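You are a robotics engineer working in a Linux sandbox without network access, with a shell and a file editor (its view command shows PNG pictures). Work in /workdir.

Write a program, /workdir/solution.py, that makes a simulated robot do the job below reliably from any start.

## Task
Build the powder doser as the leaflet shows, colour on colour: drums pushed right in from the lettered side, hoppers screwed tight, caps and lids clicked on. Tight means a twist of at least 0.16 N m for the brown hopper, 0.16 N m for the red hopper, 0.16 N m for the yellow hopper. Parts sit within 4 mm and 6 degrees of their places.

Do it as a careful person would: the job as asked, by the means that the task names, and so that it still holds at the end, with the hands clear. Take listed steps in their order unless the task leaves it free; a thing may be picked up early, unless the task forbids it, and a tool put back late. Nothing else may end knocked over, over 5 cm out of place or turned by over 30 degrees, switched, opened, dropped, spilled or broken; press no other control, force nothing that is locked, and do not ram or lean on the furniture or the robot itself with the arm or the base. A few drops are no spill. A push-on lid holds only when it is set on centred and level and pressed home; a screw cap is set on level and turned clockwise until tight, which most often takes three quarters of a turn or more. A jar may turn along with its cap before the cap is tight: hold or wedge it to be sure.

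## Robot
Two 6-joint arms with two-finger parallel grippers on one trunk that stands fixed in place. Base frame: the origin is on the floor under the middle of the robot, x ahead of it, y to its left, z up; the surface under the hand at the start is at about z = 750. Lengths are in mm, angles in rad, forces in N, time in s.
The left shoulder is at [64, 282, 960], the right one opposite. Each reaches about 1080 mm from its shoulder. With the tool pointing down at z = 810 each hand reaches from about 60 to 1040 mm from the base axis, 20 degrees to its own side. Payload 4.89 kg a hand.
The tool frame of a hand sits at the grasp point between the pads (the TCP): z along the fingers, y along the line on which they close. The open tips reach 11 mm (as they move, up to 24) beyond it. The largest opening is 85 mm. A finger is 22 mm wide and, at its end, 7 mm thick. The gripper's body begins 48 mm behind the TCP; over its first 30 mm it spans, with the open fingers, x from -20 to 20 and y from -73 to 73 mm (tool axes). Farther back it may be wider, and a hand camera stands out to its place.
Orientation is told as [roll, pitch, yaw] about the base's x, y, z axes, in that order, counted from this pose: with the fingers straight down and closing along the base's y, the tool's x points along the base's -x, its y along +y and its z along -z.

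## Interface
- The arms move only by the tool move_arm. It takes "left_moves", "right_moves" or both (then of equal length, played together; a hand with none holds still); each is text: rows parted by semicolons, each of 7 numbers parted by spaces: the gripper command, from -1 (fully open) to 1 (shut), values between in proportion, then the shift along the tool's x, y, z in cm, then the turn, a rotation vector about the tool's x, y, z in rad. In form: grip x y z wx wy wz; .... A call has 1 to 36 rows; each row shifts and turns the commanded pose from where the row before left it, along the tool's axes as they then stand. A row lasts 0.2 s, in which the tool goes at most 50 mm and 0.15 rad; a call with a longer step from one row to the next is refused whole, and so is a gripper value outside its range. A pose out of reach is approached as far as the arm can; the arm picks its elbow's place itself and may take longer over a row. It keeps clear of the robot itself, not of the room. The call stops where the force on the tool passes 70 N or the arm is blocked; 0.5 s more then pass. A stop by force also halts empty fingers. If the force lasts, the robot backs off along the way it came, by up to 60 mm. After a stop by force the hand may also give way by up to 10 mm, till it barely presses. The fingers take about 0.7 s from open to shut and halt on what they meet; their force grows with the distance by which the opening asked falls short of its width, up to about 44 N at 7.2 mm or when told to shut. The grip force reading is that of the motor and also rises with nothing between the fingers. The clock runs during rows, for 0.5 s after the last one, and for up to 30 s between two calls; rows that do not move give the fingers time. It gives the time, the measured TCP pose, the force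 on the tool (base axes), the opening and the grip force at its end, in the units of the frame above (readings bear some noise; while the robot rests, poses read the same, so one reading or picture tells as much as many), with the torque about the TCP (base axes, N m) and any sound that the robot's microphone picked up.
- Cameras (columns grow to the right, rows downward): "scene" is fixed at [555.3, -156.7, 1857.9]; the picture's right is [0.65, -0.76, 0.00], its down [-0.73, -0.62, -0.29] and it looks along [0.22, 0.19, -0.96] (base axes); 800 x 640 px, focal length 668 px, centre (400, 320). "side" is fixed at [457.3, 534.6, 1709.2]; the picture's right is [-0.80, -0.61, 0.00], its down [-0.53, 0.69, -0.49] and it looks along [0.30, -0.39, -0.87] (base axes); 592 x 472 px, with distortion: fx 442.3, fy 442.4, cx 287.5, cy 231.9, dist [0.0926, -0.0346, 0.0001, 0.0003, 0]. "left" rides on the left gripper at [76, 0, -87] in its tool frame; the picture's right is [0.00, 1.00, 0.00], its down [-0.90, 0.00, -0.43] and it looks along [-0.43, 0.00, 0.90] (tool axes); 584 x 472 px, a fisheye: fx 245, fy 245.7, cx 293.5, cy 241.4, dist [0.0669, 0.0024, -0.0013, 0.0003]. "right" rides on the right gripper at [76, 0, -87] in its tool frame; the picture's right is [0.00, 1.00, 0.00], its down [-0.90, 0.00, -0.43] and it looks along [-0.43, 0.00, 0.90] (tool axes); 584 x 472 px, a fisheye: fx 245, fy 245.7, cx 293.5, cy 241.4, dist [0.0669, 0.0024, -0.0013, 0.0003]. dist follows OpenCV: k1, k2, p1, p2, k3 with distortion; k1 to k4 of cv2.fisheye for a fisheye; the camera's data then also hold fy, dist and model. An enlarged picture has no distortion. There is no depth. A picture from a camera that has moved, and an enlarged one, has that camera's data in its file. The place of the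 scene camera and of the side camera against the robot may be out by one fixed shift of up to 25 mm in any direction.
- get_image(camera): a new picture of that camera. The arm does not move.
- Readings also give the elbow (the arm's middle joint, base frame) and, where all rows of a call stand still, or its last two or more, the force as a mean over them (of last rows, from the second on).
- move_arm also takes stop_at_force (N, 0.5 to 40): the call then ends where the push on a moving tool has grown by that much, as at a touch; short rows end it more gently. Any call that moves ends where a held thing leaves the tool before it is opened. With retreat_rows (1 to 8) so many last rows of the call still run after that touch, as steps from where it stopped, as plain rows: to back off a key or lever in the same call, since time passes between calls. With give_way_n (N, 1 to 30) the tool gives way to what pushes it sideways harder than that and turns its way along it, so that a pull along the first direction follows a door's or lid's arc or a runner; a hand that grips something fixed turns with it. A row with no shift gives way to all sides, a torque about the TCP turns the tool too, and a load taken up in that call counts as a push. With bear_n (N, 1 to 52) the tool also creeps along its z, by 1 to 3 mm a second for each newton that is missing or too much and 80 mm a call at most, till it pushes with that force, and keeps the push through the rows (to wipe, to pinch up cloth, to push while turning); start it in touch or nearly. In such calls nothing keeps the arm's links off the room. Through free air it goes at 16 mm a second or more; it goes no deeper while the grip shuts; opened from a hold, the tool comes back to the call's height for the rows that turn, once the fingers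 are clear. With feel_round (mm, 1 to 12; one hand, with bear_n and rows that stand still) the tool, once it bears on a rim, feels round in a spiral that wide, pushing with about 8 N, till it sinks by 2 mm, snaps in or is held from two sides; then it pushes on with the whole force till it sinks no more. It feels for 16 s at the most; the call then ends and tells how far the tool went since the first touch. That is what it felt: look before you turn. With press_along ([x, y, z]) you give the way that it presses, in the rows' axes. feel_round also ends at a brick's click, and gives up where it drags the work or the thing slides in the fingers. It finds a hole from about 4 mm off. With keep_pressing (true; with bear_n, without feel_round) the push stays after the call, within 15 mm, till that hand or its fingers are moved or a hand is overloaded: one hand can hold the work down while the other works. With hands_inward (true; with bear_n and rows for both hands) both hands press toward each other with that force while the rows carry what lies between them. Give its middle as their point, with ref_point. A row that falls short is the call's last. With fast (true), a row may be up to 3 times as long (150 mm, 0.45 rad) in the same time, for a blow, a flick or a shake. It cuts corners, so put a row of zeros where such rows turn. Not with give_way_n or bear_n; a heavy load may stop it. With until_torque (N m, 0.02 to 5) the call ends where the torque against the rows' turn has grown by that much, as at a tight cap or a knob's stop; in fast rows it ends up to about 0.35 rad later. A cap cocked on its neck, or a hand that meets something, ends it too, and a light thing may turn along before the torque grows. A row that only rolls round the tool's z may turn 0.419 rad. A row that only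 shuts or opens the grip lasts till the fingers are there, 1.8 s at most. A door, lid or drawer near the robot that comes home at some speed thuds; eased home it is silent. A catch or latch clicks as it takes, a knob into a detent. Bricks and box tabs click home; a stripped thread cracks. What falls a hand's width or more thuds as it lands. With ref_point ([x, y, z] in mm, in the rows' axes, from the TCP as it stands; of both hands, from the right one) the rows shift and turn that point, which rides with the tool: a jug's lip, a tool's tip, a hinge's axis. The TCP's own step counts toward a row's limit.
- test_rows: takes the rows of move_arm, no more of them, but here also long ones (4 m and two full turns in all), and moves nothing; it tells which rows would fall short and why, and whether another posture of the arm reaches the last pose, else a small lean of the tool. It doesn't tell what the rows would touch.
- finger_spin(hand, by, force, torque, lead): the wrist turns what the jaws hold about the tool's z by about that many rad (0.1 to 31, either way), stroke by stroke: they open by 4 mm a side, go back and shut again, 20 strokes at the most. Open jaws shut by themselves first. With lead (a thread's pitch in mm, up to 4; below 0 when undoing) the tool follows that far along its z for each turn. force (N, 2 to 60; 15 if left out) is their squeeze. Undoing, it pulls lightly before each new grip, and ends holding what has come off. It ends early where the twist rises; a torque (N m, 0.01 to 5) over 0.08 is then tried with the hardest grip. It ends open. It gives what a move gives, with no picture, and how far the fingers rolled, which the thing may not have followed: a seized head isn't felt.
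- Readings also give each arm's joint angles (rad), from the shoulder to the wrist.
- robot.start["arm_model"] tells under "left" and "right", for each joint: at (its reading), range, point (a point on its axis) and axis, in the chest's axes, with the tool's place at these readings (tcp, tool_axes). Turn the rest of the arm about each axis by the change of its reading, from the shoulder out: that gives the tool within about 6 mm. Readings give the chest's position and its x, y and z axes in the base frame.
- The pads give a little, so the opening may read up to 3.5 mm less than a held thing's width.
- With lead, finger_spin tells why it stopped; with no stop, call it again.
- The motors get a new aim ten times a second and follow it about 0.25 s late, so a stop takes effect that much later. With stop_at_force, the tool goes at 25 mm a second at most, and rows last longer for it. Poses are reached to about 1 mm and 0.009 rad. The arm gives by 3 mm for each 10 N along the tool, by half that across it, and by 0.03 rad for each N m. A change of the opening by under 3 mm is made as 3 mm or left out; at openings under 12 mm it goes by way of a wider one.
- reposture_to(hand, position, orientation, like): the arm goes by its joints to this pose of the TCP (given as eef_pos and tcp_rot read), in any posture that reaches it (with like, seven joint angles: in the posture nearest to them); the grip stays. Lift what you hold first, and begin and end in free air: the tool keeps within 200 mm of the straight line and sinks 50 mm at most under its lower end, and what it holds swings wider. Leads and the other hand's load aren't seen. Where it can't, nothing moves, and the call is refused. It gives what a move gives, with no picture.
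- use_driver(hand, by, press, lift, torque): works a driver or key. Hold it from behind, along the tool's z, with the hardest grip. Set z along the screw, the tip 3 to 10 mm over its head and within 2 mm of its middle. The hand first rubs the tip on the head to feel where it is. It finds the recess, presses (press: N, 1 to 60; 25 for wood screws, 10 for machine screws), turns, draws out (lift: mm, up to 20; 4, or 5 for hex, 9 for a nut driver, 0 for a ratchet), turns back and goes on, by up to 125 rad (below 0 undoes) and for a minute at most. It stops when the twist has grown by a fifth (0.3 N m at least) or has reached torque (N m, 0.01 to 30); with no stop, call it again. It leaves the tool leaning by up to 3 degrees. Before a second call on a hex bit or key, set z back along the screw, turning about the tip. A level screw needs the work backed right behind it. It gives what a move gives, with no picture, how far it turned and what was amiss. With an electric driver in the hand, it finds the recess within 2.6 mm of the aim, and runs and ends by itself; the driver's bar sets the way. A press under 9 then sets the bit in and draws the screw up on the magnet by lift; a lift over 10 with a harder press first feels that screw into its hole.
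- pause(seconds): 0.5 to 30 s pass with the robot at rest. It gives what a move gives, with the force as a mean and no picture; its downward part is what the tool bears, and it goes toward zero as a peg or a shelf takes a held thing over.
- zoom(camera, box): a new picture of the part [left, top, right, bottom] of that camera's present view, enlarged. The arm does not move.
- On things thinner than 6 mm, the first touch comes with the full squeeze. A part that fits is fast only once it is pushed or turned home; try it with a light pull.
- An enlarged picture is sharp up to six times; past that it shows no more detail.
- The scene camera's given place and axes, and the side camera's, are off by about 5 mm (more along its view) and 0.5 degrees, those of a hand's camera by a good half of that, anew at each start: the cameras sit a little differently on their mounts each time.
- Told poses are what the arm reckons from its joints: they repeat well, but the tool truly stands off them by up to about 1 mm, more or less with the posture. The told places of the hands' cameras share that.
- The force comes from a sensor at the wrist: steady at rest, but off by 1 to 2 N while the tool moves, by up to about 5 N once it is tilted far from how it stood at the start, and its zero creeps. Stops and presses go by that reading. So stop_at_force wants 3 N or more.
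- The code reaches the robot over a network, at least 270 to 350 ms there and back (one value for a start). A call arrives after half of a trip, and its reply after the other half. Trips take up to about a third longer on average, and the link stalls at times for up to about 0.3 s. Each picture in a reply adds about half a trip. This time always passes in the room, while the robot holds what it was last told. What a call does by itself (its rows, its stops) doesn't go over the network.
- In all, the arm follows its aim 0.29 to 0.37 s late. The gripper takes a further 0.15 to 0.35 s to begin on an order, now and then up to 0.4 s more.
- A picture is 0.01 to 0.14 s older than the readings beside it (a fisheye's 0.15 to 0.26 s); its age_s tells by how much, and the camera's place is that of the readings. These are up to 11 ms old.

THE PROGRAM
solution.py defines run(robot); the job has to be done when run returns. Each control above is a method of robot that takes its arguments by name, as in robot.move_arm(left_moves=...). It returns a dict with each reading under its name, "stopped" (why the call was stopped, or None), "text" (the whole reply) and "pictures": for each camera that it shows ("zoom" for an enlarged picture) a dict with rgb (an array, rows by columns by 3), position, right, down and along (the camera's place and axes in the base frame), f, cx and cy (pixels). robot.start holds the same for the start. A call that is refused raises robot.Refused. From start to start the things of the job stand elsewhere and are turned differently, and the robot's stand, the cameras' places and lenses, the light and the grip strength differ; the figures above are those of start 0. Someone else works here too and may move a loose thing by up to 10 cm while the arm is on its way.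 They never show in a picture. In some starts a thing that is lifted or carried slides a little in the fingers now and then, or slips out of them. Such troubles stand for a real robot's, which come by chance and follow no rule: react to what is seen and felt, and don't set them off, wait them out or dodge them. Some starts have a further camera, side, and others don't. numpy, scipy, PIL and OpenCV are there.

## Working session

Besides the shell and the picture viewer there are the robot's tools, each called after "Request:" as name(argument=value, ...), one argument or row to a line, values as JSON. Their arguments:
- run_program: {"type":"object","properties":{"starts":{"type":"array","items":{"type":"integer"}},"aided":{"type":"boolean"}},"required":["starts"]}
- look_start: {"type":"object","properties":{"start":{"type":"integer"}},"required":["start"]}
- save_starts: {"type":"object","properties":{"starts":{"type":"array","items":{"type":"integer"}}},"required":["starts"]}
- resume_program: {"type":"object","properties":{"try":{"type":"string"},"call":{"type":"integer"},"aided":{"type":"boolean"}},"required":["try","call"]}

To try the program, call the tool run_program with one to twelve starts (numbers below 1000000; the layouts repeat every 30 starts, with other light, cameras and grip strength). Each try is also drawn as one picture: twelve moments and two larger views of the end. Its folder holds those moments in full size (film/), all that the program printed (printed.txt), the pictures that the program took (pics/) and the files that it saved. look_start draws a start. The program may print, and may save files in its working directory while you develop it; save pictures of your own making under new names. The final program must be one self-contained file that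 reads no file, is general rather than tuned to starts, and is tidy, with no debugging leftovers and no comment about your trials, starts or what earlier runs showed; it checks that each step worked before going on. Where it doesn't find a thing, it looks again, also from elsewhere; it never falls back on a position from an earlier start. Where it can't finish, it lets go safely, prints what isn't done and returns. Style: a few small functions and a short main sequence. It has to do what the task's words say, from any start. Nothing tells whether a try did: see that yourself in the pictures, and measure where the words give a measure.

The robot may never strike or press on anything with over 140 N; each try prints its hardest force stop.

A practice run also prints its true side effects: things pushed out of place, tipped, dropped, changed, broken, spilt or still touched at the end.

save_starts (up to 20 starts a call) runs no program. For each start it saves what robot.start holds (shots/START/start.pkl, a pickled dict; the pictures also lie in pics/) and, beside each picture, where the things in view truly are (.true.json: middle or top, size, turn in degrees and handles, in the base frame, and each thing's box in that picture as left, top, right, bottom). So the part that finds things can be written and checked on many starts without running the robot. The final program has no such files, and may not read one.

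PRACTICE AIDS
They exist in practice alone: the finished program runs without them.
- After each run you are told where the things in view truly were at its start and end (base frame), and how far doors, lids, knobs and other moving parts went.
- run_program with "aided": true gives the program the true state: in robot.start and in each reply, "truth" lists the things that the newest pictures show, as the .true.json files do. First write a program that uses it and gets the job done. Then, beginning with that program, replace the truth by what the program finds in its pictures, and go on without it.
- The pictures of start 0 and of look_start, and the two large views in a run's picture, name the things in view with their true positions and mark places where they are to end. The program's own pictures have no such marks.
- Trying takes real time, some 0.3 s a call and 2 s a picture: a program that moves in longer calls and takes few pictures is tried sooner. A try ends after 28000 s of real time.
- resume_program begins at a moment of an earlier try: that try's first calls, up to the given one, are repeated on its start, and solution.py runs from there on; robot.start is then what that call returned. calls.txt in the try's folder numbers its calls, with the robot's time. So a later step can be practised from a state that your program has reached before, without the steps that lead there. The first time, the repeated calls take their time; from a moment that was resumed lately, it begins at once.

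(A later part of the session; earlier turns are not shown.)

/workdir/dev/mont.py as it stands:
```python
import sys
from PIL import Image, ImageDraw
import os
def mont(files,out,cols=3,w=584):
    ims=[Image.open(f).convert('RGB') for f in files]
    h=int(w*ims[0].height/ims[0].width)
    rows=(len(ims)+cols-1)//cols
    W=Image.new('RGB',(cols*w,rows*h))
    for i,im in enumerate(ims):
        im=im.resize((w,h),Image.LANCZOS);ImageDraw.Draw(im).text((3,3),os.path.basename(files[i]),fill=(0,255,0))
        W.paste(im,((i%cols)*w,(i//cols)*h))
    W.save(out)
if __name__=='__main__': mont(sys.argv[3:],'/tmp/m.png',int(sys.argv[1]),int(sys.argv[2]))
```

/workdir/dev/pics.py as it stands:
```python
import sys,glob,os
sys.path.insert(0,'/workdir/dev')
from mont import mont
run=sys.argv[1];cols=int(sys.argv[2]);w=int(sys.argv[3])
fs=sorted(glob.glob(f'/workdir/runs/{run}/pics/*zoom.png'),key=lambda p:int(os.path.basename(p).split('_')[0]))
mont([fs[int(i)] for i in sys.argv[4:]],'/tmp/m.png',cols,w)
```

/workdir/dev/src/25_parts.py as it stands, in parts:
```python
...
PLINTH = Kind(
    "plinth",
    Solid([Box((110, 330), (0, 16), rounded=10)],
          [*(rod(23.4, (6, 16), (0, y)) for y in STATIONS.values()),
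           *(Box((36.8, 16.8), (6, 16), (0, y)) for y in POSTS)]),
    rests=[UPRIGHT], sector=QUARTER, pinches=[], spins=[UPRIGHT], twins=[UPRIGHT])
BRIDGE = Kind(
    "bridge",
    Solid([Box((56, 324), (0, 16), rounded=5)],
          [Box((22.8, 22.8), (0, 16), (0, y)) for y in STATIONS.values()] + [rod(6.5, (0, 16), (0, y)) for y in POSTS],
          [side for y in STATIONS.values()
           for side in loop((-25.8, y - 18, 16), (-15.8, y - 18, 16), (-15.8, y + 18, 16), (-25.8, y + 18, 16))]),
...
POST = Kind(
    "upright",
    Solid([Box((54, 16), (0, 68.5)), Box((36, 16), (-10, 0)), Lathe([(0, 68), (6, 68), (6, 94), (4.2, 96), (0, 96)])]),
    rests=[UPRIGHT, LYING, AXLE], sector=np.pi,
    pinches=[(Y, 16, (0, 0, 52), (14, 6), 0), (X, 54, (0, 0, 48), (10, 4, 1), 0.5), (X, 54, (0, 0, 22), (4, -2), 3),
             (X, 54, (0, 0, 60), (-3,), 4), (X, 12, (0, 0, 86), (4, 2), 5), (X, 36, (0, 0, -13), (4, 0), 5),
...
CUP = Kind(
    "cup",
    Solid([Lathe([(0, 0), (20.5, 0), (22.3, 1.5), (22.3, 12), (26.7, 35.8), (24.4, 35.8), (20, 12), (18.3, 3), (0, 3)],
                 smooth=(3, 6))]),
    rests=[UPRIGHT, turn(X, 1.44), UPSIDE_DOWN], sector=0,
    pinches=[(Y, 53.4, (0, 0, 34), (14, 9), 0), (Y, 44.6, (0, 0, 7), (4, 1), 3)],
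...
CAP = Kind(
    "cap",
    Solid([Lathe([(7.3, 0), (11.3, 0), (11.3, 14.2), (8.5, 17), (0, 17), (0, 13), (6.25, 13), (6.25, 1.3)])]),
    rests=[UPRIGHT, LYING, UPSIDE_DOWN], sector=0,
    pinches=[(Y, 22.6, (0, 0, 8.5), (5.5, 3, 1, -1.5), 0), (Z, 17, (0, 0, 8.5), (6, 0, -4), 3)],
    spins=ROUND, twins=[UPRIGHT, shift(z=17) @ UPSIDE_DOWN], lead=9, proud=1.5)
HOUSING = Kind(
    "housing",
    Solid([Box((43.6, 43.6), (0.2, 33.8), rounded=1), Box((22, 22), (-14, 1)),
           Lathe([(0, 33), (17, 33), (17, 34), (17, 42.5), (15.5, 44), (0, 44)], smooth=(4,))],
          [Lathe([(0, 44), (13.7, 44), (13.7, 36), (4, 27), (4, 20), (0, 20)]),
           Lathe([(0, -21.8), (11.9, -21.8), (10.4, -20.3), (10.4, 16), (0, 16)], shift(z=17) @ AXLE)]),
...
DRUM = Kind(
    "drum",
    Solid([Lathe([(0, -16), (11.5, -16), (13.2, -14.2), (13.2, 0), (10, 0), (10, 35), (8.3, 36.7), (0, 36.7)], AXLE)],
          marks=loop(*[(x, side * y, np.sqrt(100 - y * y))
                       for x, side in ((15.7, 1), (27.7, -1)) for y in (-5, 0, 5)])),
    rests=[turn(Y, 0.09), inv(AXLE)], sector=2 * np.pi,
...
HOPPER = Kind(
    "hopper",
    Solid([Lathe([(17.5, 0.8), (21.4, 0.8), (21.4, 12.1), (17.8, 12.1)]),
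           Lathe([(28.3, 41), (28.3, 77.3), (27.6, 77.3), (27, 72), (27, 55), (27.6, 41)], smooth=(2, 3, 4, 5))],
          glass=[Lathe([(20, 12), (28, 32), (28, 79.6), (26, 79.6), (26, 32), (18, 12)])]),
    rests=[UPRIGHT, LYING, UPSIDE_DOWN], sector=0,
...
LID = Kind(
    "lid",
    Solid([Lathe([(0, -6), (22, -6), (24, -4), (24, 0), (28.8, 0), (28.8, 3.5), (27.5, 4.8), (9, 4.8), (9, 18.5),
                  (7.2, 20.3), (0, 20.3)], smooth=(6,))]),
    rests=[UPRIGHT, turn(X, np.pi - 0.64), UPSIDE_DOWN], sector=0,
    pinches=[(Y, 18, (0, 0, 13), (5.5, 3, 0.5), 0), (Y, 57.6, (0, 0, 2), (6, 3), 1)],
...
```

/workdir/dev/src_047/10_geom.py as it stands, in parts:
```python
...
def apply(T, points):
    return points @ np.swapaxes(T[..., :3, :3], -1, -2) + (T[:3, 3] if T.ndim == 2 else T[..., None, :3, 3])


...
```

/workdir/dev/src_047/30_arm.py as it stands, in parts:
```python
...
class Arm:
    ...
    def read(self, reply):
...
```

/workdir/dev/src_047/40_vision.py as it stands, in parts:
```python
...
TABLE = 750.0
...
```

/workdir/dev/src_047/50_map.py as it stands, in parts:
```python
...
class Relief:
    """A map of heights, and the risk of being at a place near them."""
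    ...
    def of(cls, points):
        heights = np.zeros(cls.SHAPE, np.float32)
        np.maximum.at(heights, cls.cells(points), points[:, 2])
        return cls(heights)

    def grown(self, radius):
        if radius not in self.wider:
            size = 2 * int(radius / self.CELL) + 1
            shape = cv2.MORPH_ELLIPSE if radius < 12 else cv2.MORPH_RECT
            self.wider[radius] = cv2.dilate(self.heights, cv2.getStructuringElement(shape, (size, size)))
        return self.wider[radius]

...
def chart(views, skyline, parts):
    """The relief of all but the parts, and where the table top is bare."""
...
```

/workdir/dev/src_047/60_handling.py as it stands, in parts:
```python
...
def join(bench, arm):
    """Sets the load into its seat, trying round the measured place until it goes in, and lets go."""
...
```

View /tmp/m.png

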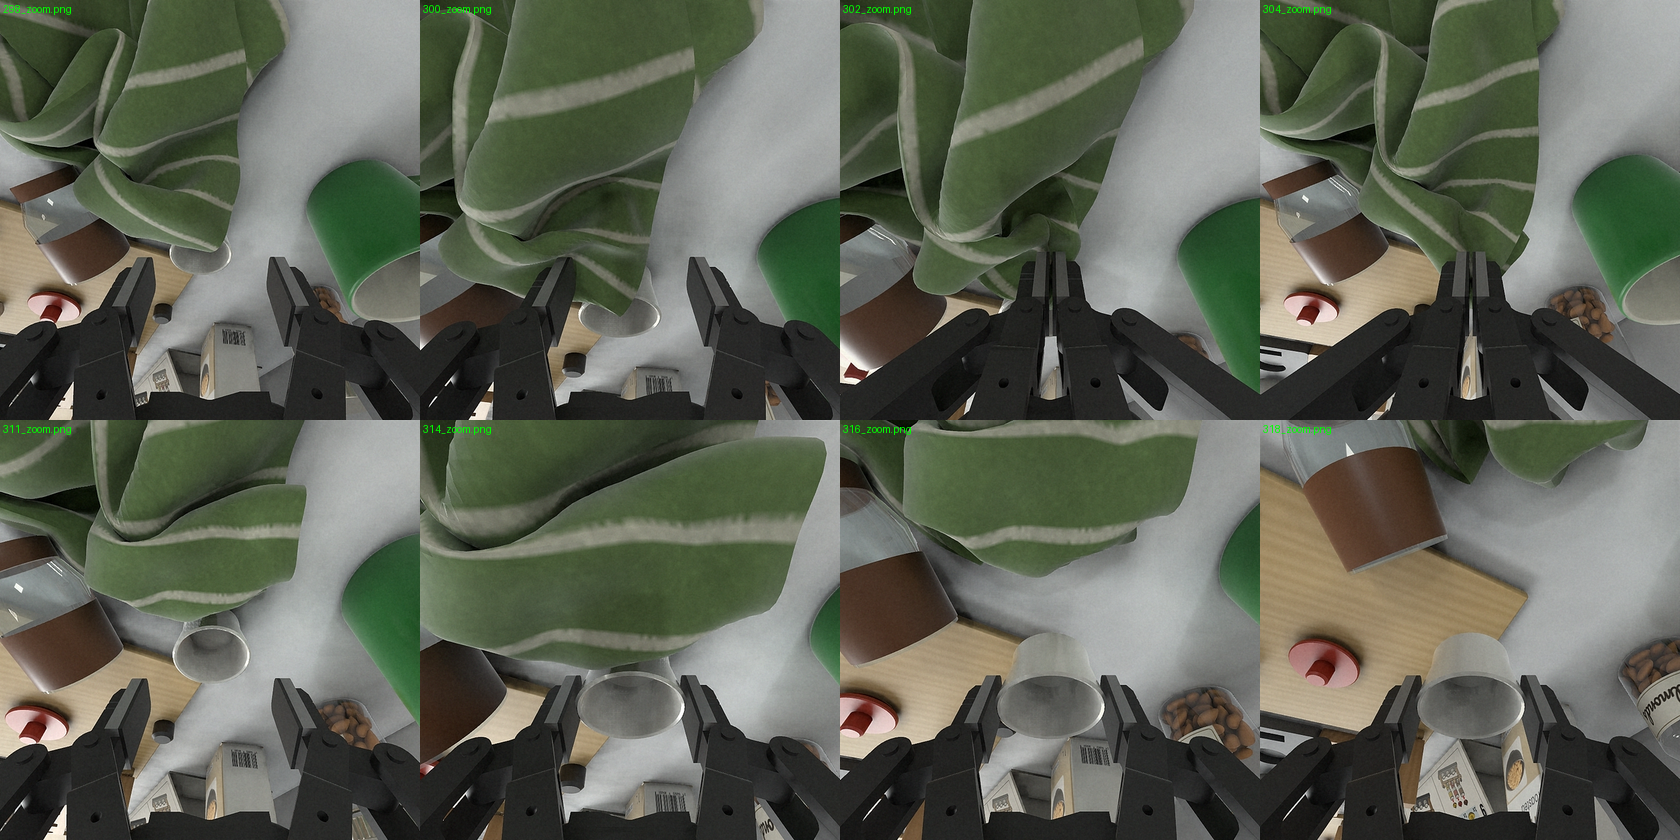

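```bash
cd /workdir
cat > dev/t_over.py <<'E'
import sys,pickle,glob
exec(''.join(open(f).read()+'\n' for f in sorted(glob.glob('/workdir/dev/src/[1-8]*.py'))))
np.set_printoptions(suppress=True,precision=1,linewidth=200)
K={k.name:k for k in (PLINTH,BRIDGE,POST,CUP,CAP,HOUSING,DRUM,HOPPER,LID)}
for d in sorted(glob.glob('/workdir/runs/04[2357]_start*')+glob.glob('/workdir/runs/046_start*')):
    try: g=np.load(d+'/chart.npz')['ground'];P=pickle.load(open(d+'/parts.pkl','rb'))
    except Exception: continue
    for n,p,T in P:
        if T is None: continue
        hull=apply(T,K[n].solid.hull);top=hull[:,2].max();R=Relief.of(hull)
        out=[]
        for r in (4,8,11):
            m=(R.grown(r)>0)&(g>top)
            out.append((int((m&(g<TABLE+90)).sum()),int((m&(g>=TABLE+90)).sum())))
        if out[-1][0]+out[-1][1]: print(d[-12:],int(d.split('start')[1])%30,n,p,T[:3,3],'top %.0f'%top,out,np.percentile(g[m],[10,50,90]))
E
OMP_NUM_THREADS=1 python dev/t_over.py; cat dev/src/65_finish.py; sed -n 1,98p dev/src/25_parts.py
```

```text
/042_start21 21 cup white [ 947.5 -107.6  775.5] top 804 [(11, 128), (43, 201), (61, 243)] [820. 850. 873.]
/042_start22 22 hopper brown [914.1 555.2 776.5] top 805 [(22, 0), (30, 0), (35, 0)] [810. 810. 810.]
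/042_start23 23 bridge beech [870.7 -97.2 748.6] top 765 [(6, 0), (48, 0), (60, 0)] [775. 780. 785.]
/042_start23 23 housing brown [927.3 158.9 762.3] top 806 [(0, 0), (0, 0), (0, 1)] [925. 925. 925.]
/042_start24 24 bridge beech [867.3  10.6 748.4] top 765 [(0, 0), (3, 0), (18, 0)] [775. 775. 775.]
/042_start24 24 hopper brown [995.9 439.  777.4] top 805 [(39, 1), (62, 35), (76, 69)] [810.  825.  940.6]
/042_start25 25 housing brown [913.8 351.9 762.2] top 806 [(0, 0), (0, 0), (0, 2)] [848. 880. 912.]
/042_start25 25 hopper brown [928.2 584.3 776.4] top 804 [(0, 88), (0, 144), (0, 178)] [849. 870. 893.]
/042_start26 26 plinth slate [810.   48.1 749.5] top 766 [(44, 0), (69, 0), (72, 0)] [785. 790. 795.]
/042_start28 28 bridge beech [927.6 -54.9 750.3] top 767 [(0, 0), (3, 0), (6, 0)] [770. 770. 770.]
/042_start29 29 cup white [847.1 355.7 759.4] top 796 [(0, 13), (0, 42), (0, 47)] [ 990. 1005. 1020.]
/042_start29 29 hopper brown [911.6 446.5 777.8] top 806 [(0, 2), (0, 12), (0, 21)] [849. 854. 862.]
/043_start53 23 bridge beech [870.8 -97.8 749.3] top 766 [(24, 0), (27, 0), (27, 0)] [780. 785. 785.]
/043_start62 2 hopper brown [1097.1  352.5  777.8] top 806 [(53, 0), (86, 0), (98, 4)] [810. 810. 815.]
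/043_start70 10 drum white [ 876.5 -109.8  765.5] top 784 [(42, 0), (102, 0), (135, 0)] [785. 795. 810.]
/043_start70 10 hopper brown [921.7 439.8 776.4] top 805 [(0, 95), (0, 148), (0, 179)] [850. 866. 890.]
045_start101 11 bridge beech [872.6  99.  749.3] top 766 [(0, 21), (0, 26), (0, 28)] [1005. 1010. 1020.]
045_start102 12 hopper brown [1026.6  513.3  777.2] top 806 [(31, 22), (48, 57), (57, 75)] [810.  854.  872.7]
/045_start90 0 plinth slate [863.6  53.9 749.6] top 766 [(39, 0), (39, 0), (39, 0)] [794. 800. 805.]
/045_start90 0 hopper brown [1081.   528.6  778.3] top 807 [(50, 0), (90, 0), (114, 0)] [810. 810. 815.]
046_start109 19 plinth slate [851.1 -43.6 748.6] top 765 [(133, 0), (161, 0), (163, 0)] [780. 785. 790.]
046_start109 19 cap black [1029.2  272.2  749.4] top 767 [(0, 0), (0, 1), (0, 3)] [860. 860. 904.]
046_start112 22 hopper brown [914.9 556.1 778.3] top 806 [(0, 0), (3, 0), (5, 0)] [810. 810. 810.]
046_start114 24 hopper brown [995.5 439.3 777.7] top 806 [(27, 3), (58, 29), (71, 63)] [815. 825. 917.]
046_start115 25 bridge beech [871.7  39.4 750. ] top 767 [(0, 0), (11, 0), (36, 0)] [770. 770. 775.]
046_start115 25 housing brown [915.7 351.2 763.6] top 808 [(0, 0), (0, 2), (0, 9)] [925.  925.  925.8]
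046_start115 25 hopper brown [929.9 583.  777.5] top 806 [(0, 93), (0, 156), (0, 192)] [853.  874.  896.7]
047_start122 2 hopper brown [1095.6  355.   778.7] top 807 [(80, 2), (101, 17), (102, 36)] [810. 815. 854.]
047_start124 4 plinth slate [845.   51.4 749.8] top 766 [(137, 0), (139, 0), (139, 0)] [789. 790. 795.]
047_start124 4 cup white [973.6 531.8 749.6] top 786 [(10, 0), (32, 0), (49, 0)] [805. 810. 810.]
047_start128 8 drum white [ 939.5 -117.5  772.4] top 787 [(7, 0), (61, 0), (96, 0)] [790. 795. 815.]
047_start130 10 drum white [ 882.  -108.1  759.6] top 773 [(102, 0), (177, 0), (217, 1)] [790. 795. 815.]
047_start130 10 hopper brown [921.3 440.  776.2] top 805 [(0, 84), (0, 137), (0, 167)] [845. 861. 881.]
# ---------------------------------------------------------------- driving parts home

UPRIGHT_AIMS = np.array([aimed(yaw) for yaw in around(12)])


def press(bench, arm, part):
    """Clicks a cap or a lid on with the shut fingertips."""
    tools = fingertip(UPRIGHT_AIMS, part.middle + (part.solid.high - part.solid.middle + 6) * Z, -Z)
    tool, snaps = tools[bench.easiest(effort(bench, arm, tools, 0, bench.relief(), 18))], arm.snaps
    reach_for(bench, arm, part, inv(part.pose) @ tool, 0, 18)
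    start = arm.pose
    if arm.feel(shift(z=-14) @ start, 4):
        for force in (28, 50):
            if arm.snaps == snaps:
                arm.play([np.eye(4)] * 8, bear_n=force)
    arm.move(shift(z=30) @ arm.pose, step=10)
    part.fast = part.fast or arm.snaps > snaps


def screw(bench, arm, part):
    """Screws a hopper tight while the other hand holds the bridge."""
    tools = pose(apply(part.pose, 58 * Z)) @ UPRIGHT_AIMS @ shift(z=-tip(56))
    tool = tools[bench.easiest(effort(bench, arm, tools, 56, bench.relief(part)))]
    steady(bench, arm, tool)
    reach_for(bench, arm, part, inv(part.pose) @ tool, 67)
    for _ in range(4):
        arm.read(arm.robot.finger_spin(hand=arm.name, by=7, force=30, torque=0.3, lead=3))
        if arm.stopped:
            break
    part.fast, arm.opening = "torque asked" in arm.stopped, arm.gap
    part.sink()
    let_go(arm)


def pinch(bench, arm, part):
    """Slides a drum home by closing the fingers across its knob and the back of its housing."""
    housing, span = part.host, 60.2
    grip = part.seat @ shift(span / 2 - 16, 0, -6) @ aimed(-arm.side * QUARTER) @ shift(z=-tip(span))
    steady(bench, arm, housing.pose @ grip)
    reach_for(bench, arm, housing, shift(x=-max(part.errors()[0] / 2 - 1, 0)) @ grip, WIDEST)
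    arm.go(housing.pose @ grip, step=2)
    for opening in (76, 68, 0):
        arm.jaws(opening)
    part.fast = abs(arm.gap - span) < 2
    part.sink(arm.gap - span)
    let_go(arm)


def poke(bench, arm, part):
    """Pushes a drum home with a fingertip, where its hopper is in the way of a pinch."""
    housing, before = part.host, shift(x=-part.errors()[0] - 8)
    aims = np.array([aimed(yaw, 0.8) for yaw in (0, np.pi)])
    grips = part.seat @ fingertip(aims, -16 * X, X)
    grip = grips[bench.easiest(effort(bench, arm, housing.pose @ before @ grips, 0, bench.relief(part)))]
    steady(bench, arm, housing.pose @ before @ grip)
    reach_for(bench, arm, housing, before @ grip, 0)
    arm.feel(housing.pose @ shift(x=4) @ grip, 4, step=1)
    part.fast = True
    part.sink()
    let_go(arm)


def drive_home(bench, part):
    """Finishes a joint that needs more than setting in."""
    arm = bench.arms[int(part.station < 0)] if part.station else bench.arm_near(part.middle)
    covered = len(bench.guests(part.host)) > 1
    {CAP: press, LID: press, HOPPER: screw, DRUM: poke if covered else pinch}[part.kind](bench, arm, part)


# ---------------------------------------------------------------- making room to work

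FARTHEST_PULL = 46


def drag(bench, part, distance):
    """Pulls the plinth or the bridge toward the robot by a fingertip in its middle hole."""
    tilts, play = ([0], 8) if part.kind is PLINTH else ([0.5, 0.65, 0.8], 3)  # leaning, it would ride up a heavy part
    aims = np.array([aimed(yaw, tilt) for yaw in (0, np.pi) for tilt in tilts])
    grips = fingertip(aims, np.array([-4.5, 0, 9]), -Z)
    above = shift(z=14) @ grips
    side, index = bench.easiest([effort(bench, arm, part.pose @ above, 0, bench.relief()) for arm in bench.arms])
    arm = bench.arms[side]
    reach_for(bench, arm, part, above[index], 0)
    if not arm.feel(part.pose @ grips[index], 5):
        start = arm.pose
        arm.move(shift(x=-distance - play) @ start, step=3, stop_at_force=25)
        bench.put(part, shift(x=min(arm.pose[0, 3] - start[0, 3] + play - 2, 0)) @ part.pose)
        arm.move(shift(x=play) @ arm.pose, step=3)
    arm.go(shift(z=20) @ arm.pose, shift(z=20) @ arm.pose @ shift(z=-CLEAR), step=15)


def clear_way(bench, part, distance):
    """Sets aside the loose parts that lie where the plinth or the bridge is to be pulled."""
    path = Relief.of(np.vstack([part.hull, part.hull - (distance + 4) * X])).grown(4)
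    for other in bench.others(bench.plinth, bench.bridge):
        if other.kind is not POST and path[Relief.cells(other.hull)].any():
            locate(bench, other)
            choice = bench.easiest([pick_efforts(bench, arm, other) for arm in bench.arms])
            set_down(bench, pick(bench, other, *choice))


def strain_at(bench, part, pull):
    """How hard it would be, after such a pull, to take up the bridge or to work on top of the doser."""
    pulled = shift(x=-pull) @ part.pose
    if part.kind is BRIDGE:
        grips, widths, drawbacks = part.kind.grips
        relief = bench.relief(part)
        return min((effort(bench, arm, pulled @ grips, widths, relief) + drawbacks).min() for arm in bench.arms) / 4
    tools = np.array([pulled @ pose((0, y, 285), DOWN) for y in STATIONS.values()])
    left, right = (arm.posture(tools).strain for arm in bench.arms)
    return max(left[0], min(left[1], right[1]), right[2])


def draw_near(bench, part):
    """Pulls the plinth or the bridge within reach; true once no pull is needed or allowed."""
    locate(bench, part)
    nearest = bench.plinth.pose[0, 3] + 110 if part.host else bench.origin[0] - FARTHEST_PULL
    pulls = np.arange(max(part.pose[0, 3] - nearest, 0), -4, -4).clip(0)
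    strains = np.array([strain_at(bench, part, pull) for pull in pulls]).clip(0.5, 9)
    distance = pulls[np.flatnonzero(strains == strains.min())[-1 if strains.min() < 9 else 0]]
    if distance < 5 or strains[-1] < 0.8:
        return True
    clear_way(bench, part, distance)
    drag(bench, part, distance)
    return False


# ---------------------------------------------------------------- the parts

QUARTER = np.pi / 2
STATIONS = {"brown": 85.0, "red": 0.0, "yellow": -85.0}
POSTS = (145.0, -145.0)
TRIES = 10
AXLE = turn(Y, QUARTER)
UPRIGHT, UPSIDE_DOWN, LYING = np.eye(4), turn(X, np.pi), turn(X, QUARTER)
ROUND = [turn(Z, a) for a in around(24)]


@dataclass(eq=False)
class Kind:
    """A sort of part."""

    name: str
    solid: Solid
    rests: list  # the ways it can lie
    sector: float  # how far it can turn about its own z before it looks alike; 0 for a round part
    pinches: list  # closing axis, width, point gripped, depths of the tips past it (best first), drawback
    spins: list  # turns that leave it the same
    twins: list  # motions that hardly change its looks
    lead: float = 0.0  # how far from its seat it first meets its host
    proud: float = 0.0  # how far from its seat it is let go, to be driven home
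    brinks: tuple = ()  # ways to stand it on edge so that it settles upright when let go

    @property
    def seatings(self):
        """The turns in which it can take its seat.  A drum is free to turn there; its pocket is best up."""
        return np.array(self.twins if self is DRUM else self.spins)

    def grounded(self, T):
        """The pose turned like T, with its middle over the origin and its lowest point at height 0."""
        R = pose(R=T[:3, :3])
        x, y, _ = apply(R, self.solid.middle)
        return shift(-x, -y, -apply(R, self.solid.hull)[:, 2].min()) @ R

    @cached_property
    def turns(self):
        """Its rests, at headings that lie some 7 mm apart at its rim."""
        found = []
        for rest in self.rests:
            sector = self.sector if abs(rest[2, 2]) > 0.999 else 2 * np.pi
            found += [turn(Z, a) @ self.grounded(rest) for a in spaced(-sector / 2, sector / 2, 7 / self.solid.radius)]
        return np.array(found)

    @cached_property
    def stances(self):
        """All the ways it can be set down, apart from its heading; the brinks come last."""
        poses = np.array([self.grounded(rest @ twin) for rest in self.rests for twin in self.twins])
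        distinct = np.unique(np.rint(poses[:, 2, :3] * 50).astype(int), axis=0, return_index=True)[1]
        return np.array([*poses[np.sort(distinct)], *map(self.grounded, self.brinks)])

    @property
    def landings(self):
        """For each stance, the one in which it comes to rest."""
        return np.r_[np.arange(len(self.stances) - len(self.brinks)), np.zeros(len(self.brinks), int)]

    def obscurity(self, grip):
        """Seen through its mouth, a glass part is hard to measure."""
        return float(bool(self.solid.glass) and angle_between(apply(grip, EYE) - self.solid.middle, Z) < 0.7)

    @cached_property
    def grips(self):
        """Tool poses in the part's frame that can hold it, with their widths and drawbacks."""
        found = []
        for axis, width, point, depths, drawback in self.pinches:
            for pitch, (rank, depth), aside in product(around(24), enumerate(depths), (0, -6, 6)):
                grip = pose(point) @ swing(Y, axis) @ turn(Y, pitch) @ shift(aside, 0, depth - tip(width))
                hull = apply(inv(grip), self.solid.hull)
                if grasps(hull, width) and not fouls(hull[::2], width):
                    found += [(G, width, drawback + 0.3 * rank + abs(aside) / 2 + self.obscurity(G))
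                              for G in (grip, grip @ turn(Z, np.pi))]
        return [np.array(column) for column in zip(*found)]


PLINTH = Kind(
    "plinth",
    Solid([Box((110, 330), (0, 16), rounded=10)],
          [*(rod(23.4, (6, 16), (0, y)) for y in STATIONS.values()),
           *(Box((36.8, 16.8), (6, 16), (0, y)) for y in POSTS)]),
    rests=[UPRIGHT], sector=QUARTER, pinches=[], spins=[UPRIGHT], twins=[UPRIGHT])
BRIDGE = Kind(
    "bridge",
    Solid([Box((56, 324), (0, 16), rounded=5)],
          [Box((22.8, 22.8), (0, 16), (0, y)) for y in STATIONS.values()] + [rod(6.5, (0, 16), (0, y)) for y in POSTS],
          [side for y in STATIONS.values()
           for side in loop((-25.8, y - 18, 16), (-15.8, y - 18, 16), (-15.8, y + 18, 16), (-25.8, y + 18, 16))]),
    rests=[UPRIGHT], sector=QUARTER, pinches=[(X, 56, (0, y, 8), (5, 2), abs(y) / 30) for y in (-30, 0, 30)],
    spins=[UPRIGHT], twins=[UPRIGHT], lead=26)
POST = Kind(
    "upright",
    Solid([Box((54, 16), (0, 68.5)), Box((36, 16), (-10, 0)), Lathe([(0, 68), (6, 68), (6, 94), (4.2, 96), (0, 96)])]),
    rests=[UPRIGHT, LYING, AXLE], sector=np.pi,
    pinches=[(Y, 16, (0, 0, 52), (14, 6), 0), (X, 54, (0, 0, 48), (10, 4, 1), 0.5), (X, 54, (0, 0, 22), (4, -2), 3),
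             (X, 54, (0, 0, 60), (-3,), 4), (X, 12, (0, 0, 86), (4, 2), 5), (X, 36, (0, 0, -13), (4, 0), 5),
             *((Y, 16, (x, 0, z), (6, 0), 4) for x in (-18, 18) for z in (8, 58))],
    spins=ROUND[::12], twins=[UPRIGHT], lead=10)
```

```bash
cd /workdir; python dev/pics.py 047_start124 3 520 83 84 85 86 90 91; grep -h "DRAG bridge" -A6 runs/04[567]_*/log.txt | grep "DRAG bridge\|examine bridge" | cut -c1-130; cat dev/off.py dev/v_rec.py
```

```text
   353 c174 p79 DRAG bridge 11.053585602046155
   380 c186 p82   examine bridge r0.78 n2 [908.7 112.5 750.2] [-0.  -0.1  0.4] moved 0.6 
   375 c192 p83 DRAG bridge 56.03244928090169
   404 c204 p86   examine bridge r0.74 n2 [933.3  59.3 750. ] [ 0.2 -0.2 -0.4] moved 1.5 
   368 c173 p79 DRAG bridge 42.40415722694354
   399 c186 p82   examine bridge r0.78 n2 [922.5 -34.3 748.7] [ 0.  -0.1  1.5] moved 2.0 
   339 c162 p76 DRAG bridge 9.213234543090152
   366 c174 p79   examine bridge r0.74 n2 [862.8  38.9 750.2] [ 0.1 -0.1  0.2] moved 2.6 
   341 c174 p79 DRAG bridge 36.122137723579726
   370 c186 p82   examine bridge r0.74 n2 [931.  -51.3 749.3] [ 0.1 -0.  -3. ] moved 2.7 
   385 c192 p83 DRAG bridge 37.55018403911345
   413 c204 p86   examine bridge r0.24 n2 [891.2  66.2 753.5] [ 5.9 13.   4.4] moved 36.9 
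   325 c162 p76 DRAG bridge 7.884417475167766
   354 c175 p79   examine bridge r0.78 n2 [866.9  49.9 749.9] [-0.  -0.3  0.2] moved 2.0 
   316 c161 p76 DRAG bridge 8.730211593606214
   341 c173 p79   examine bridge r0.84 n2 [817.1 -51.8 749.6] [-0.   0.1 -0.2] moved 1.8 
import glob,json,os,sys,time,pickle
_t=time.time()
for f in sorted(glob.glob('/workdir/dev/src/[1-8]*.py')): exec(compile(open(f).read(),f,'exec'))
cv2.setNumThreads(1)
np.set_printoptions(suppress=True,linewidth=170,precision=2)
def loadpic(path):
    j=json.load(open(path.replace('.png','.json')));j['rgb']=cv2.imread(path)[...,::-1].copy();return j
def show(T): return '%s %s'%(T[:3,3].round(2),np.degrees(Rotation.from_matrix(T[:3,:3]).as_euler('xyz')).round(1))
class FakeRobot:
    def __init__(s,start): s.start=pickle.load(open(f'/workdir/shots/{start}/start.pkl','rb'))
def truths(start):
    out={}
    for f in glob.glob(f'/workdir/shots/{start}/pics/*.true.json'):
        for t in json.load(open(f))['things']: out[t['name'],tuple(t['centre'])]=t
    return list(out.values())
def survey_data(start,run='023'):
    r=FakeRobot(start);arms=[Arm(r,n) for n in ('left','right')]
    fs=sorted(glob.glob(f'/workdir/runs/{run}_start{start}/pics/*zoom.png'));assert len(fs)==42
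    views=[View(loadpic(f),arms[i//21].camera,85) for i,f in enumerate(fs)]
    return arms,views[:16]+views[21:37],[views[16:21],views[37:42]]
def overlay(items,views,out='/tmp/m.png',cols=3,size=584,around=None,pad=50):
    ims=[]
    for v in views:
        im=np.clip(v.image/(v.white*v.camera.cast)*200,0,255).astype(np.uint8);im[v.free==0]//=2
        A=np.array([[size/im.shape[1],0,0],[0,size/im.shape[1],0]])
        if around is not None:
            c=v.project(around);k=size/2/(pad*v.f/(apply(inv(v.pose),around)[2]));A=np.array([[k,0,size/2-k*c[0]],[0,k,size/2-k*c[1]]])
        im=cv2.warpAffine(im,A,(size,size),flags=cv2.INTER_CUBIC)
        for M,T in items:
            p,t=M.seen_edges(apply(inv(T),v.eye))
            for u in v.project(apply(T,p))@A[:,:2].T+A[:,2]:
                if np.abs(u).max()<5000: cv2.circle(im,tuple(np.rint(u*8).astype(int)),6,(0,255,0),-1,cv2.LINE_AA,3)
        ims.append(im)
    if out is None: return ims
    sheet(ims,cols,out)
def sheet(ims,cols,out='/tmp/m.png'):
    ims=list(ims)
    while len(ims)%cols: ims.append(ims[0]*0)
    cv2.imwrite(out,np.vstack([np.hstack(ims[i:i+cols]) for i in range(0,len(ims),cols)])[...,::-1])
STARTS=[0,1,2,4,8,9,12,13,14,19]
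def set_cast(arms,sv):
    for a in arms:
        c=np.vstack([v.image[::8,::8].reshape(-1,3)/v.white for v in sv if v.camera is a.camera]);c=c[c.min(1)>.6]
        a.camera.cast=np.median(c/c.max(1,keepdims=True),0)
def ready(s):
    arms,sv,cal=survey_data(s);fx=pickle.load(open('/workdir/dev/fixes.pkl','rb'))
    for a in arms: a.camera.fix=fx[s,a.name]
    set_cast(arms,sv);return arms,sv,cal
KN={'plinth':PLINTH,'bridge':BRIDGE,'upright':POST,'cup':CUP,'housing':HOUSING,'drum':DRUM,'cap':CAP,'hopper':HOPPER}
def kind_of(t): return [k for n,k in KN.items() if n in t['name']][0]
def true_pose(t):
    k=kind_of(t);yaw=np.radians(t['yaw']+90);return pose(t['centre'])@turn(Z,yaw)@pose(-k.solid.middle)
def paint_heights(H):
    v=np.interp(H,[748,762,790,860,1030],[0,50,120,190,255]).astype(np.uint8)
    return cv2.applyColorMap(v,cv2.COLORMAP_TURBO)[::-1,::-1,::-1].copy()
KINDS={k.name:k for k in (PLINTH,BRIDGE,POST,CUP,CAP,HOUSING,DRUM,HOPPER,LID)}
def found_parts(s):
    parts=[]
    for n,c,cnt,f in pickle.load(open(f'/workdir/dev/found/found{s}.pkl','rb')):
        for r,T in f[:cnt]: p=Part(KINDS[n],c);p.pose=T;parts.append(p)
    return parts
def records(run):
    out=[]
    with open(f'/workdir/runs/{run}/fits.pkl','rb') as f:
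        while True:
            try: out.append(pickle.load(f))
            except Exception: return out
def zooms(run): return sorted(glob.glob(f'/workdir/runs/{run}/pics/*zoom.png'),key=lambda p:int(os.path.basename(p).split('_')[0]))
def rec_views(run,rec):
    fs=zooms(run);vs=[]
    for i,fix,cast,told,gap,scr in rec[4]:
        c=Camera(told);c.fix,c.cast=fix,cast
        v=View(loadpic(fs[i]),c,gap);v.screens=[(KINDS[n].solid,U) for n,U in scr];v.index=i;vs.append(v)
    return vs
def rec_of(run,pic,tag=None,kind=None):
    return [r for r in records(run) if r[4] and r[4][-1][0]==pic-1 and tag in (None,r[0]) and kind in (None,r[1])][0]
def run_survey(run):
    cams={}
    fs=zooms(run)
    for r in records(run):
        for i,fix,cast,told,gap,scr in r[4]:
            c=Camera(told);c.fix,c.cast=fix,cast;cams.setdefault(tuple(fix.ravel().round(5)),(c,[]))[1].append(json.load(open(fs[i].replace('.png','.json')))['position'][1])
    cams=[c for c,y in sorted(cams.values(),key=lambda p:-np.mean(p[1]))]
    return [View(loadpic(f),cams[min(i//16,len(cams)-1)],85) for i,f in enumerate(fs[:32])]
def load_parts(run):
    out=[]
    for n,c,T in pickle.load(open(f'/workdir/runs/{run}/parts.pkl','rb')):
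        if T is not None: p=Part(KINDS[n],c);p.pose=T;out.append(p)
    return out
# usage: v_rec.py RUN:PIC[:tag[:kind]] ...   overlays of logged fits
exec(open('/workdir/dev/off.py').read())
ims=[]
for a in sys.argv[1:]:
    run,pic,*rest=a.split(':');r=rec_of(run,int(pic),*[x or None for x in rest]);vs=rec_views(run,r);k=KINDS[r[1]]
    print(a,r[0],r[1],r[2],'support %.2f n%d painted %.2f'%(support(k.solid,r[3],vs).mean(),len(support(k.solid,r[3],vs)),painted(k.solid,r[2],r[3],vs)),[ '%.2f'%v.white for v in vs])
    for v in vs[-2:]:
        im=np.clip(v.image/(v.white*v.camera.cast)*200,0,255).astype(np.uint8);im[v.free==0]//=2
        p,t=outline(k.solid,r[3],v)
        if len(p)>5:
            _,off,st,w=v.edges_near(apply(r[3],p),t@r[3][:3,:3].T,1.2);g=st*np.exp(-(2*off/w)**2)
            for u,s in zip(v.project(apply(r[3],p)),g): cv2.circle(im,tuple(np.rint(u*8).astype(int)),10,(0,255,0) if s>.35 else (255,0,255),-1,cv2.LINE_AA,3)
        ims.append(cv2.resize(im,(440,440),interpolation=cv2.INTER_AREA))
sheet(ims,3)
```

View /tmp/m.png

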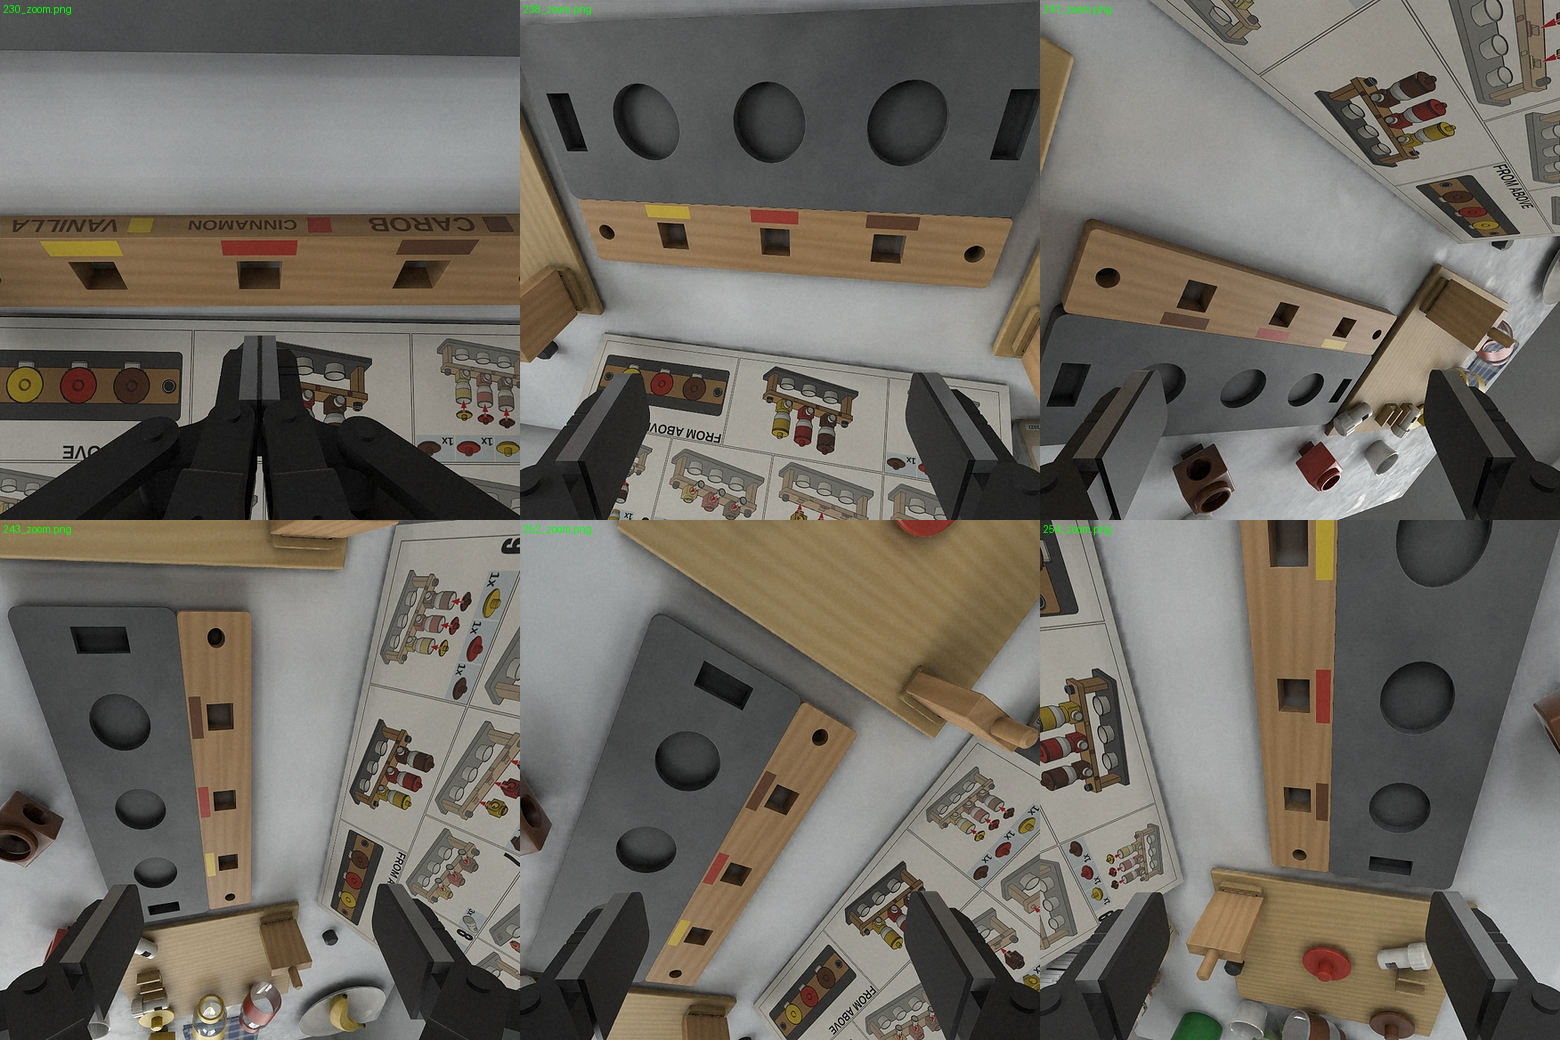

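```bash
cd /workdir; sed -n 205,409p dev/src/40_vision.py
```

```text
def springs(shifts, turns, R=np.eye(3)):
    """How stiffly a fit is tied to its guess, along and about the axes R."""
    axes = np.kron(np.eye(2), R)
    return axes @ np.diag([*shifts, *turns]) @ axes.T


def fit(solid, guess, views, reaches=(3, 2, 1.2, 0.7), stiffness=np.eye(6) * 0.1):
    """Moves a solid from a guess until its edges lie on those in the pictures."""
    T, moved = guess, np.zeros(6)
    for reach in reaches:
        outlines = [(view, outline(solid, T, view)) for view in views]
        for _ in range(2):
            middle = apply(T, solid.middle)
            H, b = stiffness + np.eye(6), -stiffness @ moved
            for points, ways, offsets in (misfit(solid, T, v, e, reach) for v, e in outlines if len(e[0]) > 5):
                J = levers(points, ways, middle)
                H, b = H + J.T @ J, b + J.T @ offsets
            twist = np.linalg.solve(H, b)
            T, moved = nudge(twist, middle) @ T, moved + twist
    return T


def support(solid, T, views):
    """How well the pictures bear out each of the solid's visible edge points, from 0 to 1."""
    shares = [np.zeros(10)]
    for view in views:
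        points, tangents = outline(solid, T, view)
        if len(points) > 5:
            _, offset, strength, width = view.edges_near(apply(T, points), tangents @ T[:3, :3].T, 1.2)
            shares.append(strength * np.exp(-(2 * offset / width) ** 2))
    return np.concatenate(shares)


def best_fit(solid, guesses, views, **options):
    """The best fit from several guesses, and its support; the first guess is kept unless another is clearly better."""
    fits = [fit(solid, T, views, **options) for T in guesses]
    shares = [support(solid, T, views) for T in fits]
    merits = [share.sum() / np.sqrt(len(share)) for share in shares]
    best = np.argmax([1.07 * merits[0], *merits[1:]])
    return fits[best], shares[best].mean()


def fit_with_camera(camera, solid, T, views, reaches, stiffness):
    """Moves a solid, and a camera on its gripper, until the solid's edges lie on those in the pictures."""
    ties, moved = np.diag([*np.diag(stiffness), 0, 0, 0, 300, 300, 300]), np.zeros(12)
    for reach in reaches:
        outlines = [(view, outline(solid, T, view)) for view in views]
        for _ in range(3):
            middle = apply(T, solid.middle)
            H, b = ties + np.eye(12), -ties @ moved
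            for view, edges in outlines:
                points, ways, offsets = misfit(solid, T, view, edges, reach)
                own = levers(apply(inv(view.pose), points), ways @ view.pose[:3, :3], 0)
                J = np.c_[levers(points, ways, middle), -own]
                H, b = H + J.T @ J, b + J.T @ offsets
            twist = np.linalg.solve(H, b)
            T, moved = nudge(twist[:6], middle) @ T, moved + twist
            camera.fix = camera.fix @ nudge(twist[6:], np.zeros(3))
    return T


def laid_flat(T):
    return shift(*T[:2, 3], TABLE - 0.5) @ turn(Z, heading(T[:3, 0]))


def calibrate(camera, solid, T, views):
    """Finds the camera's true place on its gripper from views of a solid that lies flat; gives the solid's pose."""
    best = 0, camera.fix, T
    for offset in [0 * X, *[4 * X, 4 * Y, -4 * X, -4 * Y] * 2]:
        camera.fix = best[1] @ pose(offset)
        T = fit_with_camera(camera, solid, laid_flat(best[2]), views, (8, 5, 3, 2, 1.2), FLAT)
        best = max(best, (support(solid, T, views).mean(), camera.fix, T), key=lambda trial: trial[0])
    _, camera.fix, T = best
    return fit_with_camera(camera, solid, T, views, (1.2, 0.7, 0.5), FLAT / 30)


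def best_views(views, point, solid, count):
    """The views that would best show a solid at a point: all of it, large, and from above."""
    ball = point + min(0.7 * solid.radius, 60) * np.vstack([np.eye(3), -np.eye(3), np.zeros(3)])
    rated = [(v.sees(ball).mean() ** 3 * v.f * (v.eye - point)[2] / norm(v.eye - point) ** 2, v) for v in views]
    rated.sort(key=lambda pair: -pair[0])
    return [view for rating, view in rated[:count] if rating > 0.25 * rated[0][0]]


def painted(solid, paint, T, views):
    """The share of the solid's visible faces that show its paint."""
    shares = [np.zeros(3)]
    for view in views:
        points = apply(T, solid.seen_skin(apply(inv(T), view.eye), 80))
        shares.append(likeness(view.colours(points), paint)[view.sees(points)])
    return np.concatenate(shares).mean()


def tilted(solid, T):
    """A pose tipped every way, by as much as lifts the solid's rim 10 mm, or by 0.28 at the most."""
    middle = pose(apply(T, solid.middle))
    hull = apply(inv(middle) @ T, solid.hull)
    axes = [turn(Z, a)[:3, 0] for a in around(8) + heading(T[:3, 1])]
    return [middle @ turn(axis, min(0.28, 10 / np.cross(axis, hull)[:, 2].max())) @ inv(middle) @ T for axis in axes]


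def best_match(solid, paint, turns, spots, views):
    edges, faces = np.mean([view.match(solid, paint, turns, spots) for view in views], 0)
    scores = (edges + 0.03) * (faces + 0.1)
    spot, k = np.unravel_index(scores.argmax(), scores.shape)
    return scores[spot, k], pose(spots[spot]) @ turns[k]


def rate(solid, paint, T, views):
    return support(solid, T, views).mean() * np.sqrt(painted(solid, paint, T, views))


def trust(part, T, views):
    """How well pictures bear out a part at a pose: mostly by its edges, as sheen can hide its paint."""
    colour = min(4 * painted(part.solid, part.paint, T, views), 1)
    return support(part.solid, T, views).mean() * np.sqrt(colour) / (0.75 if part.solid.glass else 1)


def merit(solid, paint, T, views):
    """Like the rating, but it gains by explaining more of the pictures."""
    shares = support(solid, T, views)
    return shares.sum() * np.sqrt(painted(solid, paint, T, views) / len(shares))


def rematch(solid, paint, guess, views):
    """The best match near a rough pose."""
    middle = apply(guess, solid.middle)
    spots = middle + grid(*[range(-6, 7, 2)] * 2, range(-9, 10, 3))
    turns = [turn(Z, k * 3 / solid.radius) @ pose(-middle) @ guess for k in (-1, 0, 1)]
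    return best_match(solid, paint, np.array(turns), spots, views)


def polish(kind, paint, guess, views, rounds=3):
    """The best pose near a guess and its rating; tries the part's twins, tilts and other heights too."""
    solid = kind.solid

    def likeliest(starts, count):
        return [T for _, T in sorted((rematch(solid, paint, T, views) for T in starts), key=lambda m: -m[0])[:count]]

    def winner(starts):
        fits = [fit(solid, T, views, (3, 1.5, 0.8)) for T in starts]
        return max(((merit(solid, paint, T, views), T) for T in fits), key=lambda pair: pair[0])

    best, T = winner([guess] + likeliest([guess @ twin for twin in kind.twins], 1))
    for _ in range(rounds):
        middle = pose(apply(T, solid.middle))
        level = min(kind.turns, key=lambda rest: norm(rest[2, :3] - T[2, :3]))
        starts = [shift(z=dz) @ middle @ swing(T[:3, :3] @ level[2, :3], Z) @ inv(middle) @ T
                  for dz in (-5, 5)]
        starts += likeliest([T @ twin for twin in kind.twins[1:]], 2)
        starts += likeliest([tipped for U in [T] + starts[2:3] for tipped in tilted(solid, U)], 3)
        score, found = winner(starts)
        if score > best:
            T = found
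        if score < 1.03 * best:
            break
        best = score
    return rate(solid, paint, T, views), T


def reconsider(kind, paint, guess, views):
    """Like polish; where the outcome is poor, it tries each way in which the part could lie at that place."""
    solid, found = kind.solid, [polish(kind, paint, guess, views)]
    if found[0][0] < 0.4:
        spots = np.r_[apply(guess, solid.middle)[:2], TABLE] + grid(*[range(-12, 13, 4)] * 2, (0, 5, 10))
        rests = np.round(kind.turns[:, 2, 2], 2)
        guesses = [best_match(solid, paint, kind.turns[rests == rest], spots, views)[1] for rest in np.unique(rests)]
        found += [polish(kind, paint, T, views) for T in guesses]
    return max(found, key=lambda pair: merit(solid, paint, pair[1], views))


def leading(solid, rated, count):
    """The best of some rated poses that lie apart."""
    kept = []
    for rating, T in sorted(rated, key=lambda pair: -pair[0]):
        if len(kept) < count and all(norm(apply(T - U, solid.middle)) > 12 for _, U in kept):
            kept.append((rating, T))
    return kept


def sightings(kind, paint, views, area, count, plausible=lambda T: True):
    """Rated poses at which the views show such a part within a rectangle of the table, best first."""
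    solid = kind.solid
    tile = grid(*[spaced(-24, 24, 4)] * 2, (-20, -9))
    rough = []
    for middle in grid(*(spaced(low, high, 48) for low, high in area.T), [PLAN_HEIGHT]):
        near = best_views(views, middle, solid, 4)
        if near and np.mean([view.hints(paint, middle, 20 + solid.radius / 2) for view in near]) >= 0.5:
            rough.append(best_match(solid, paint, kind.turns, tile + middle, near))

    def refined(refine, found, keep):
        rated = []
        for _, guess in found:
            near = best_views(views, apply(guess, solid.middle), solid, 4) or views[:1]
            rating, T = refine(guess, near)
            rated.append((rating * min(len(near) / 3, 1), T))
        return leading(solid, [(rating, T) for rating, T in rated if plausible(T)], keep)

    matched = refined(partial(rematch, solid, paint), leading(solid, rough, 6 * count + 6), 3 * count + 1)
    fitted = refined(partial(polish, kind, paint, rounds=0), matched, count + 1)
    askew = [(0, T) for _, T in matched[:count + 1]]  # a part that stands tilted fits badly at first
    return refined(partial(reconsider, kind, paint), leading(solid, fitted + askew, 2 * count + 2), count + 2)
```

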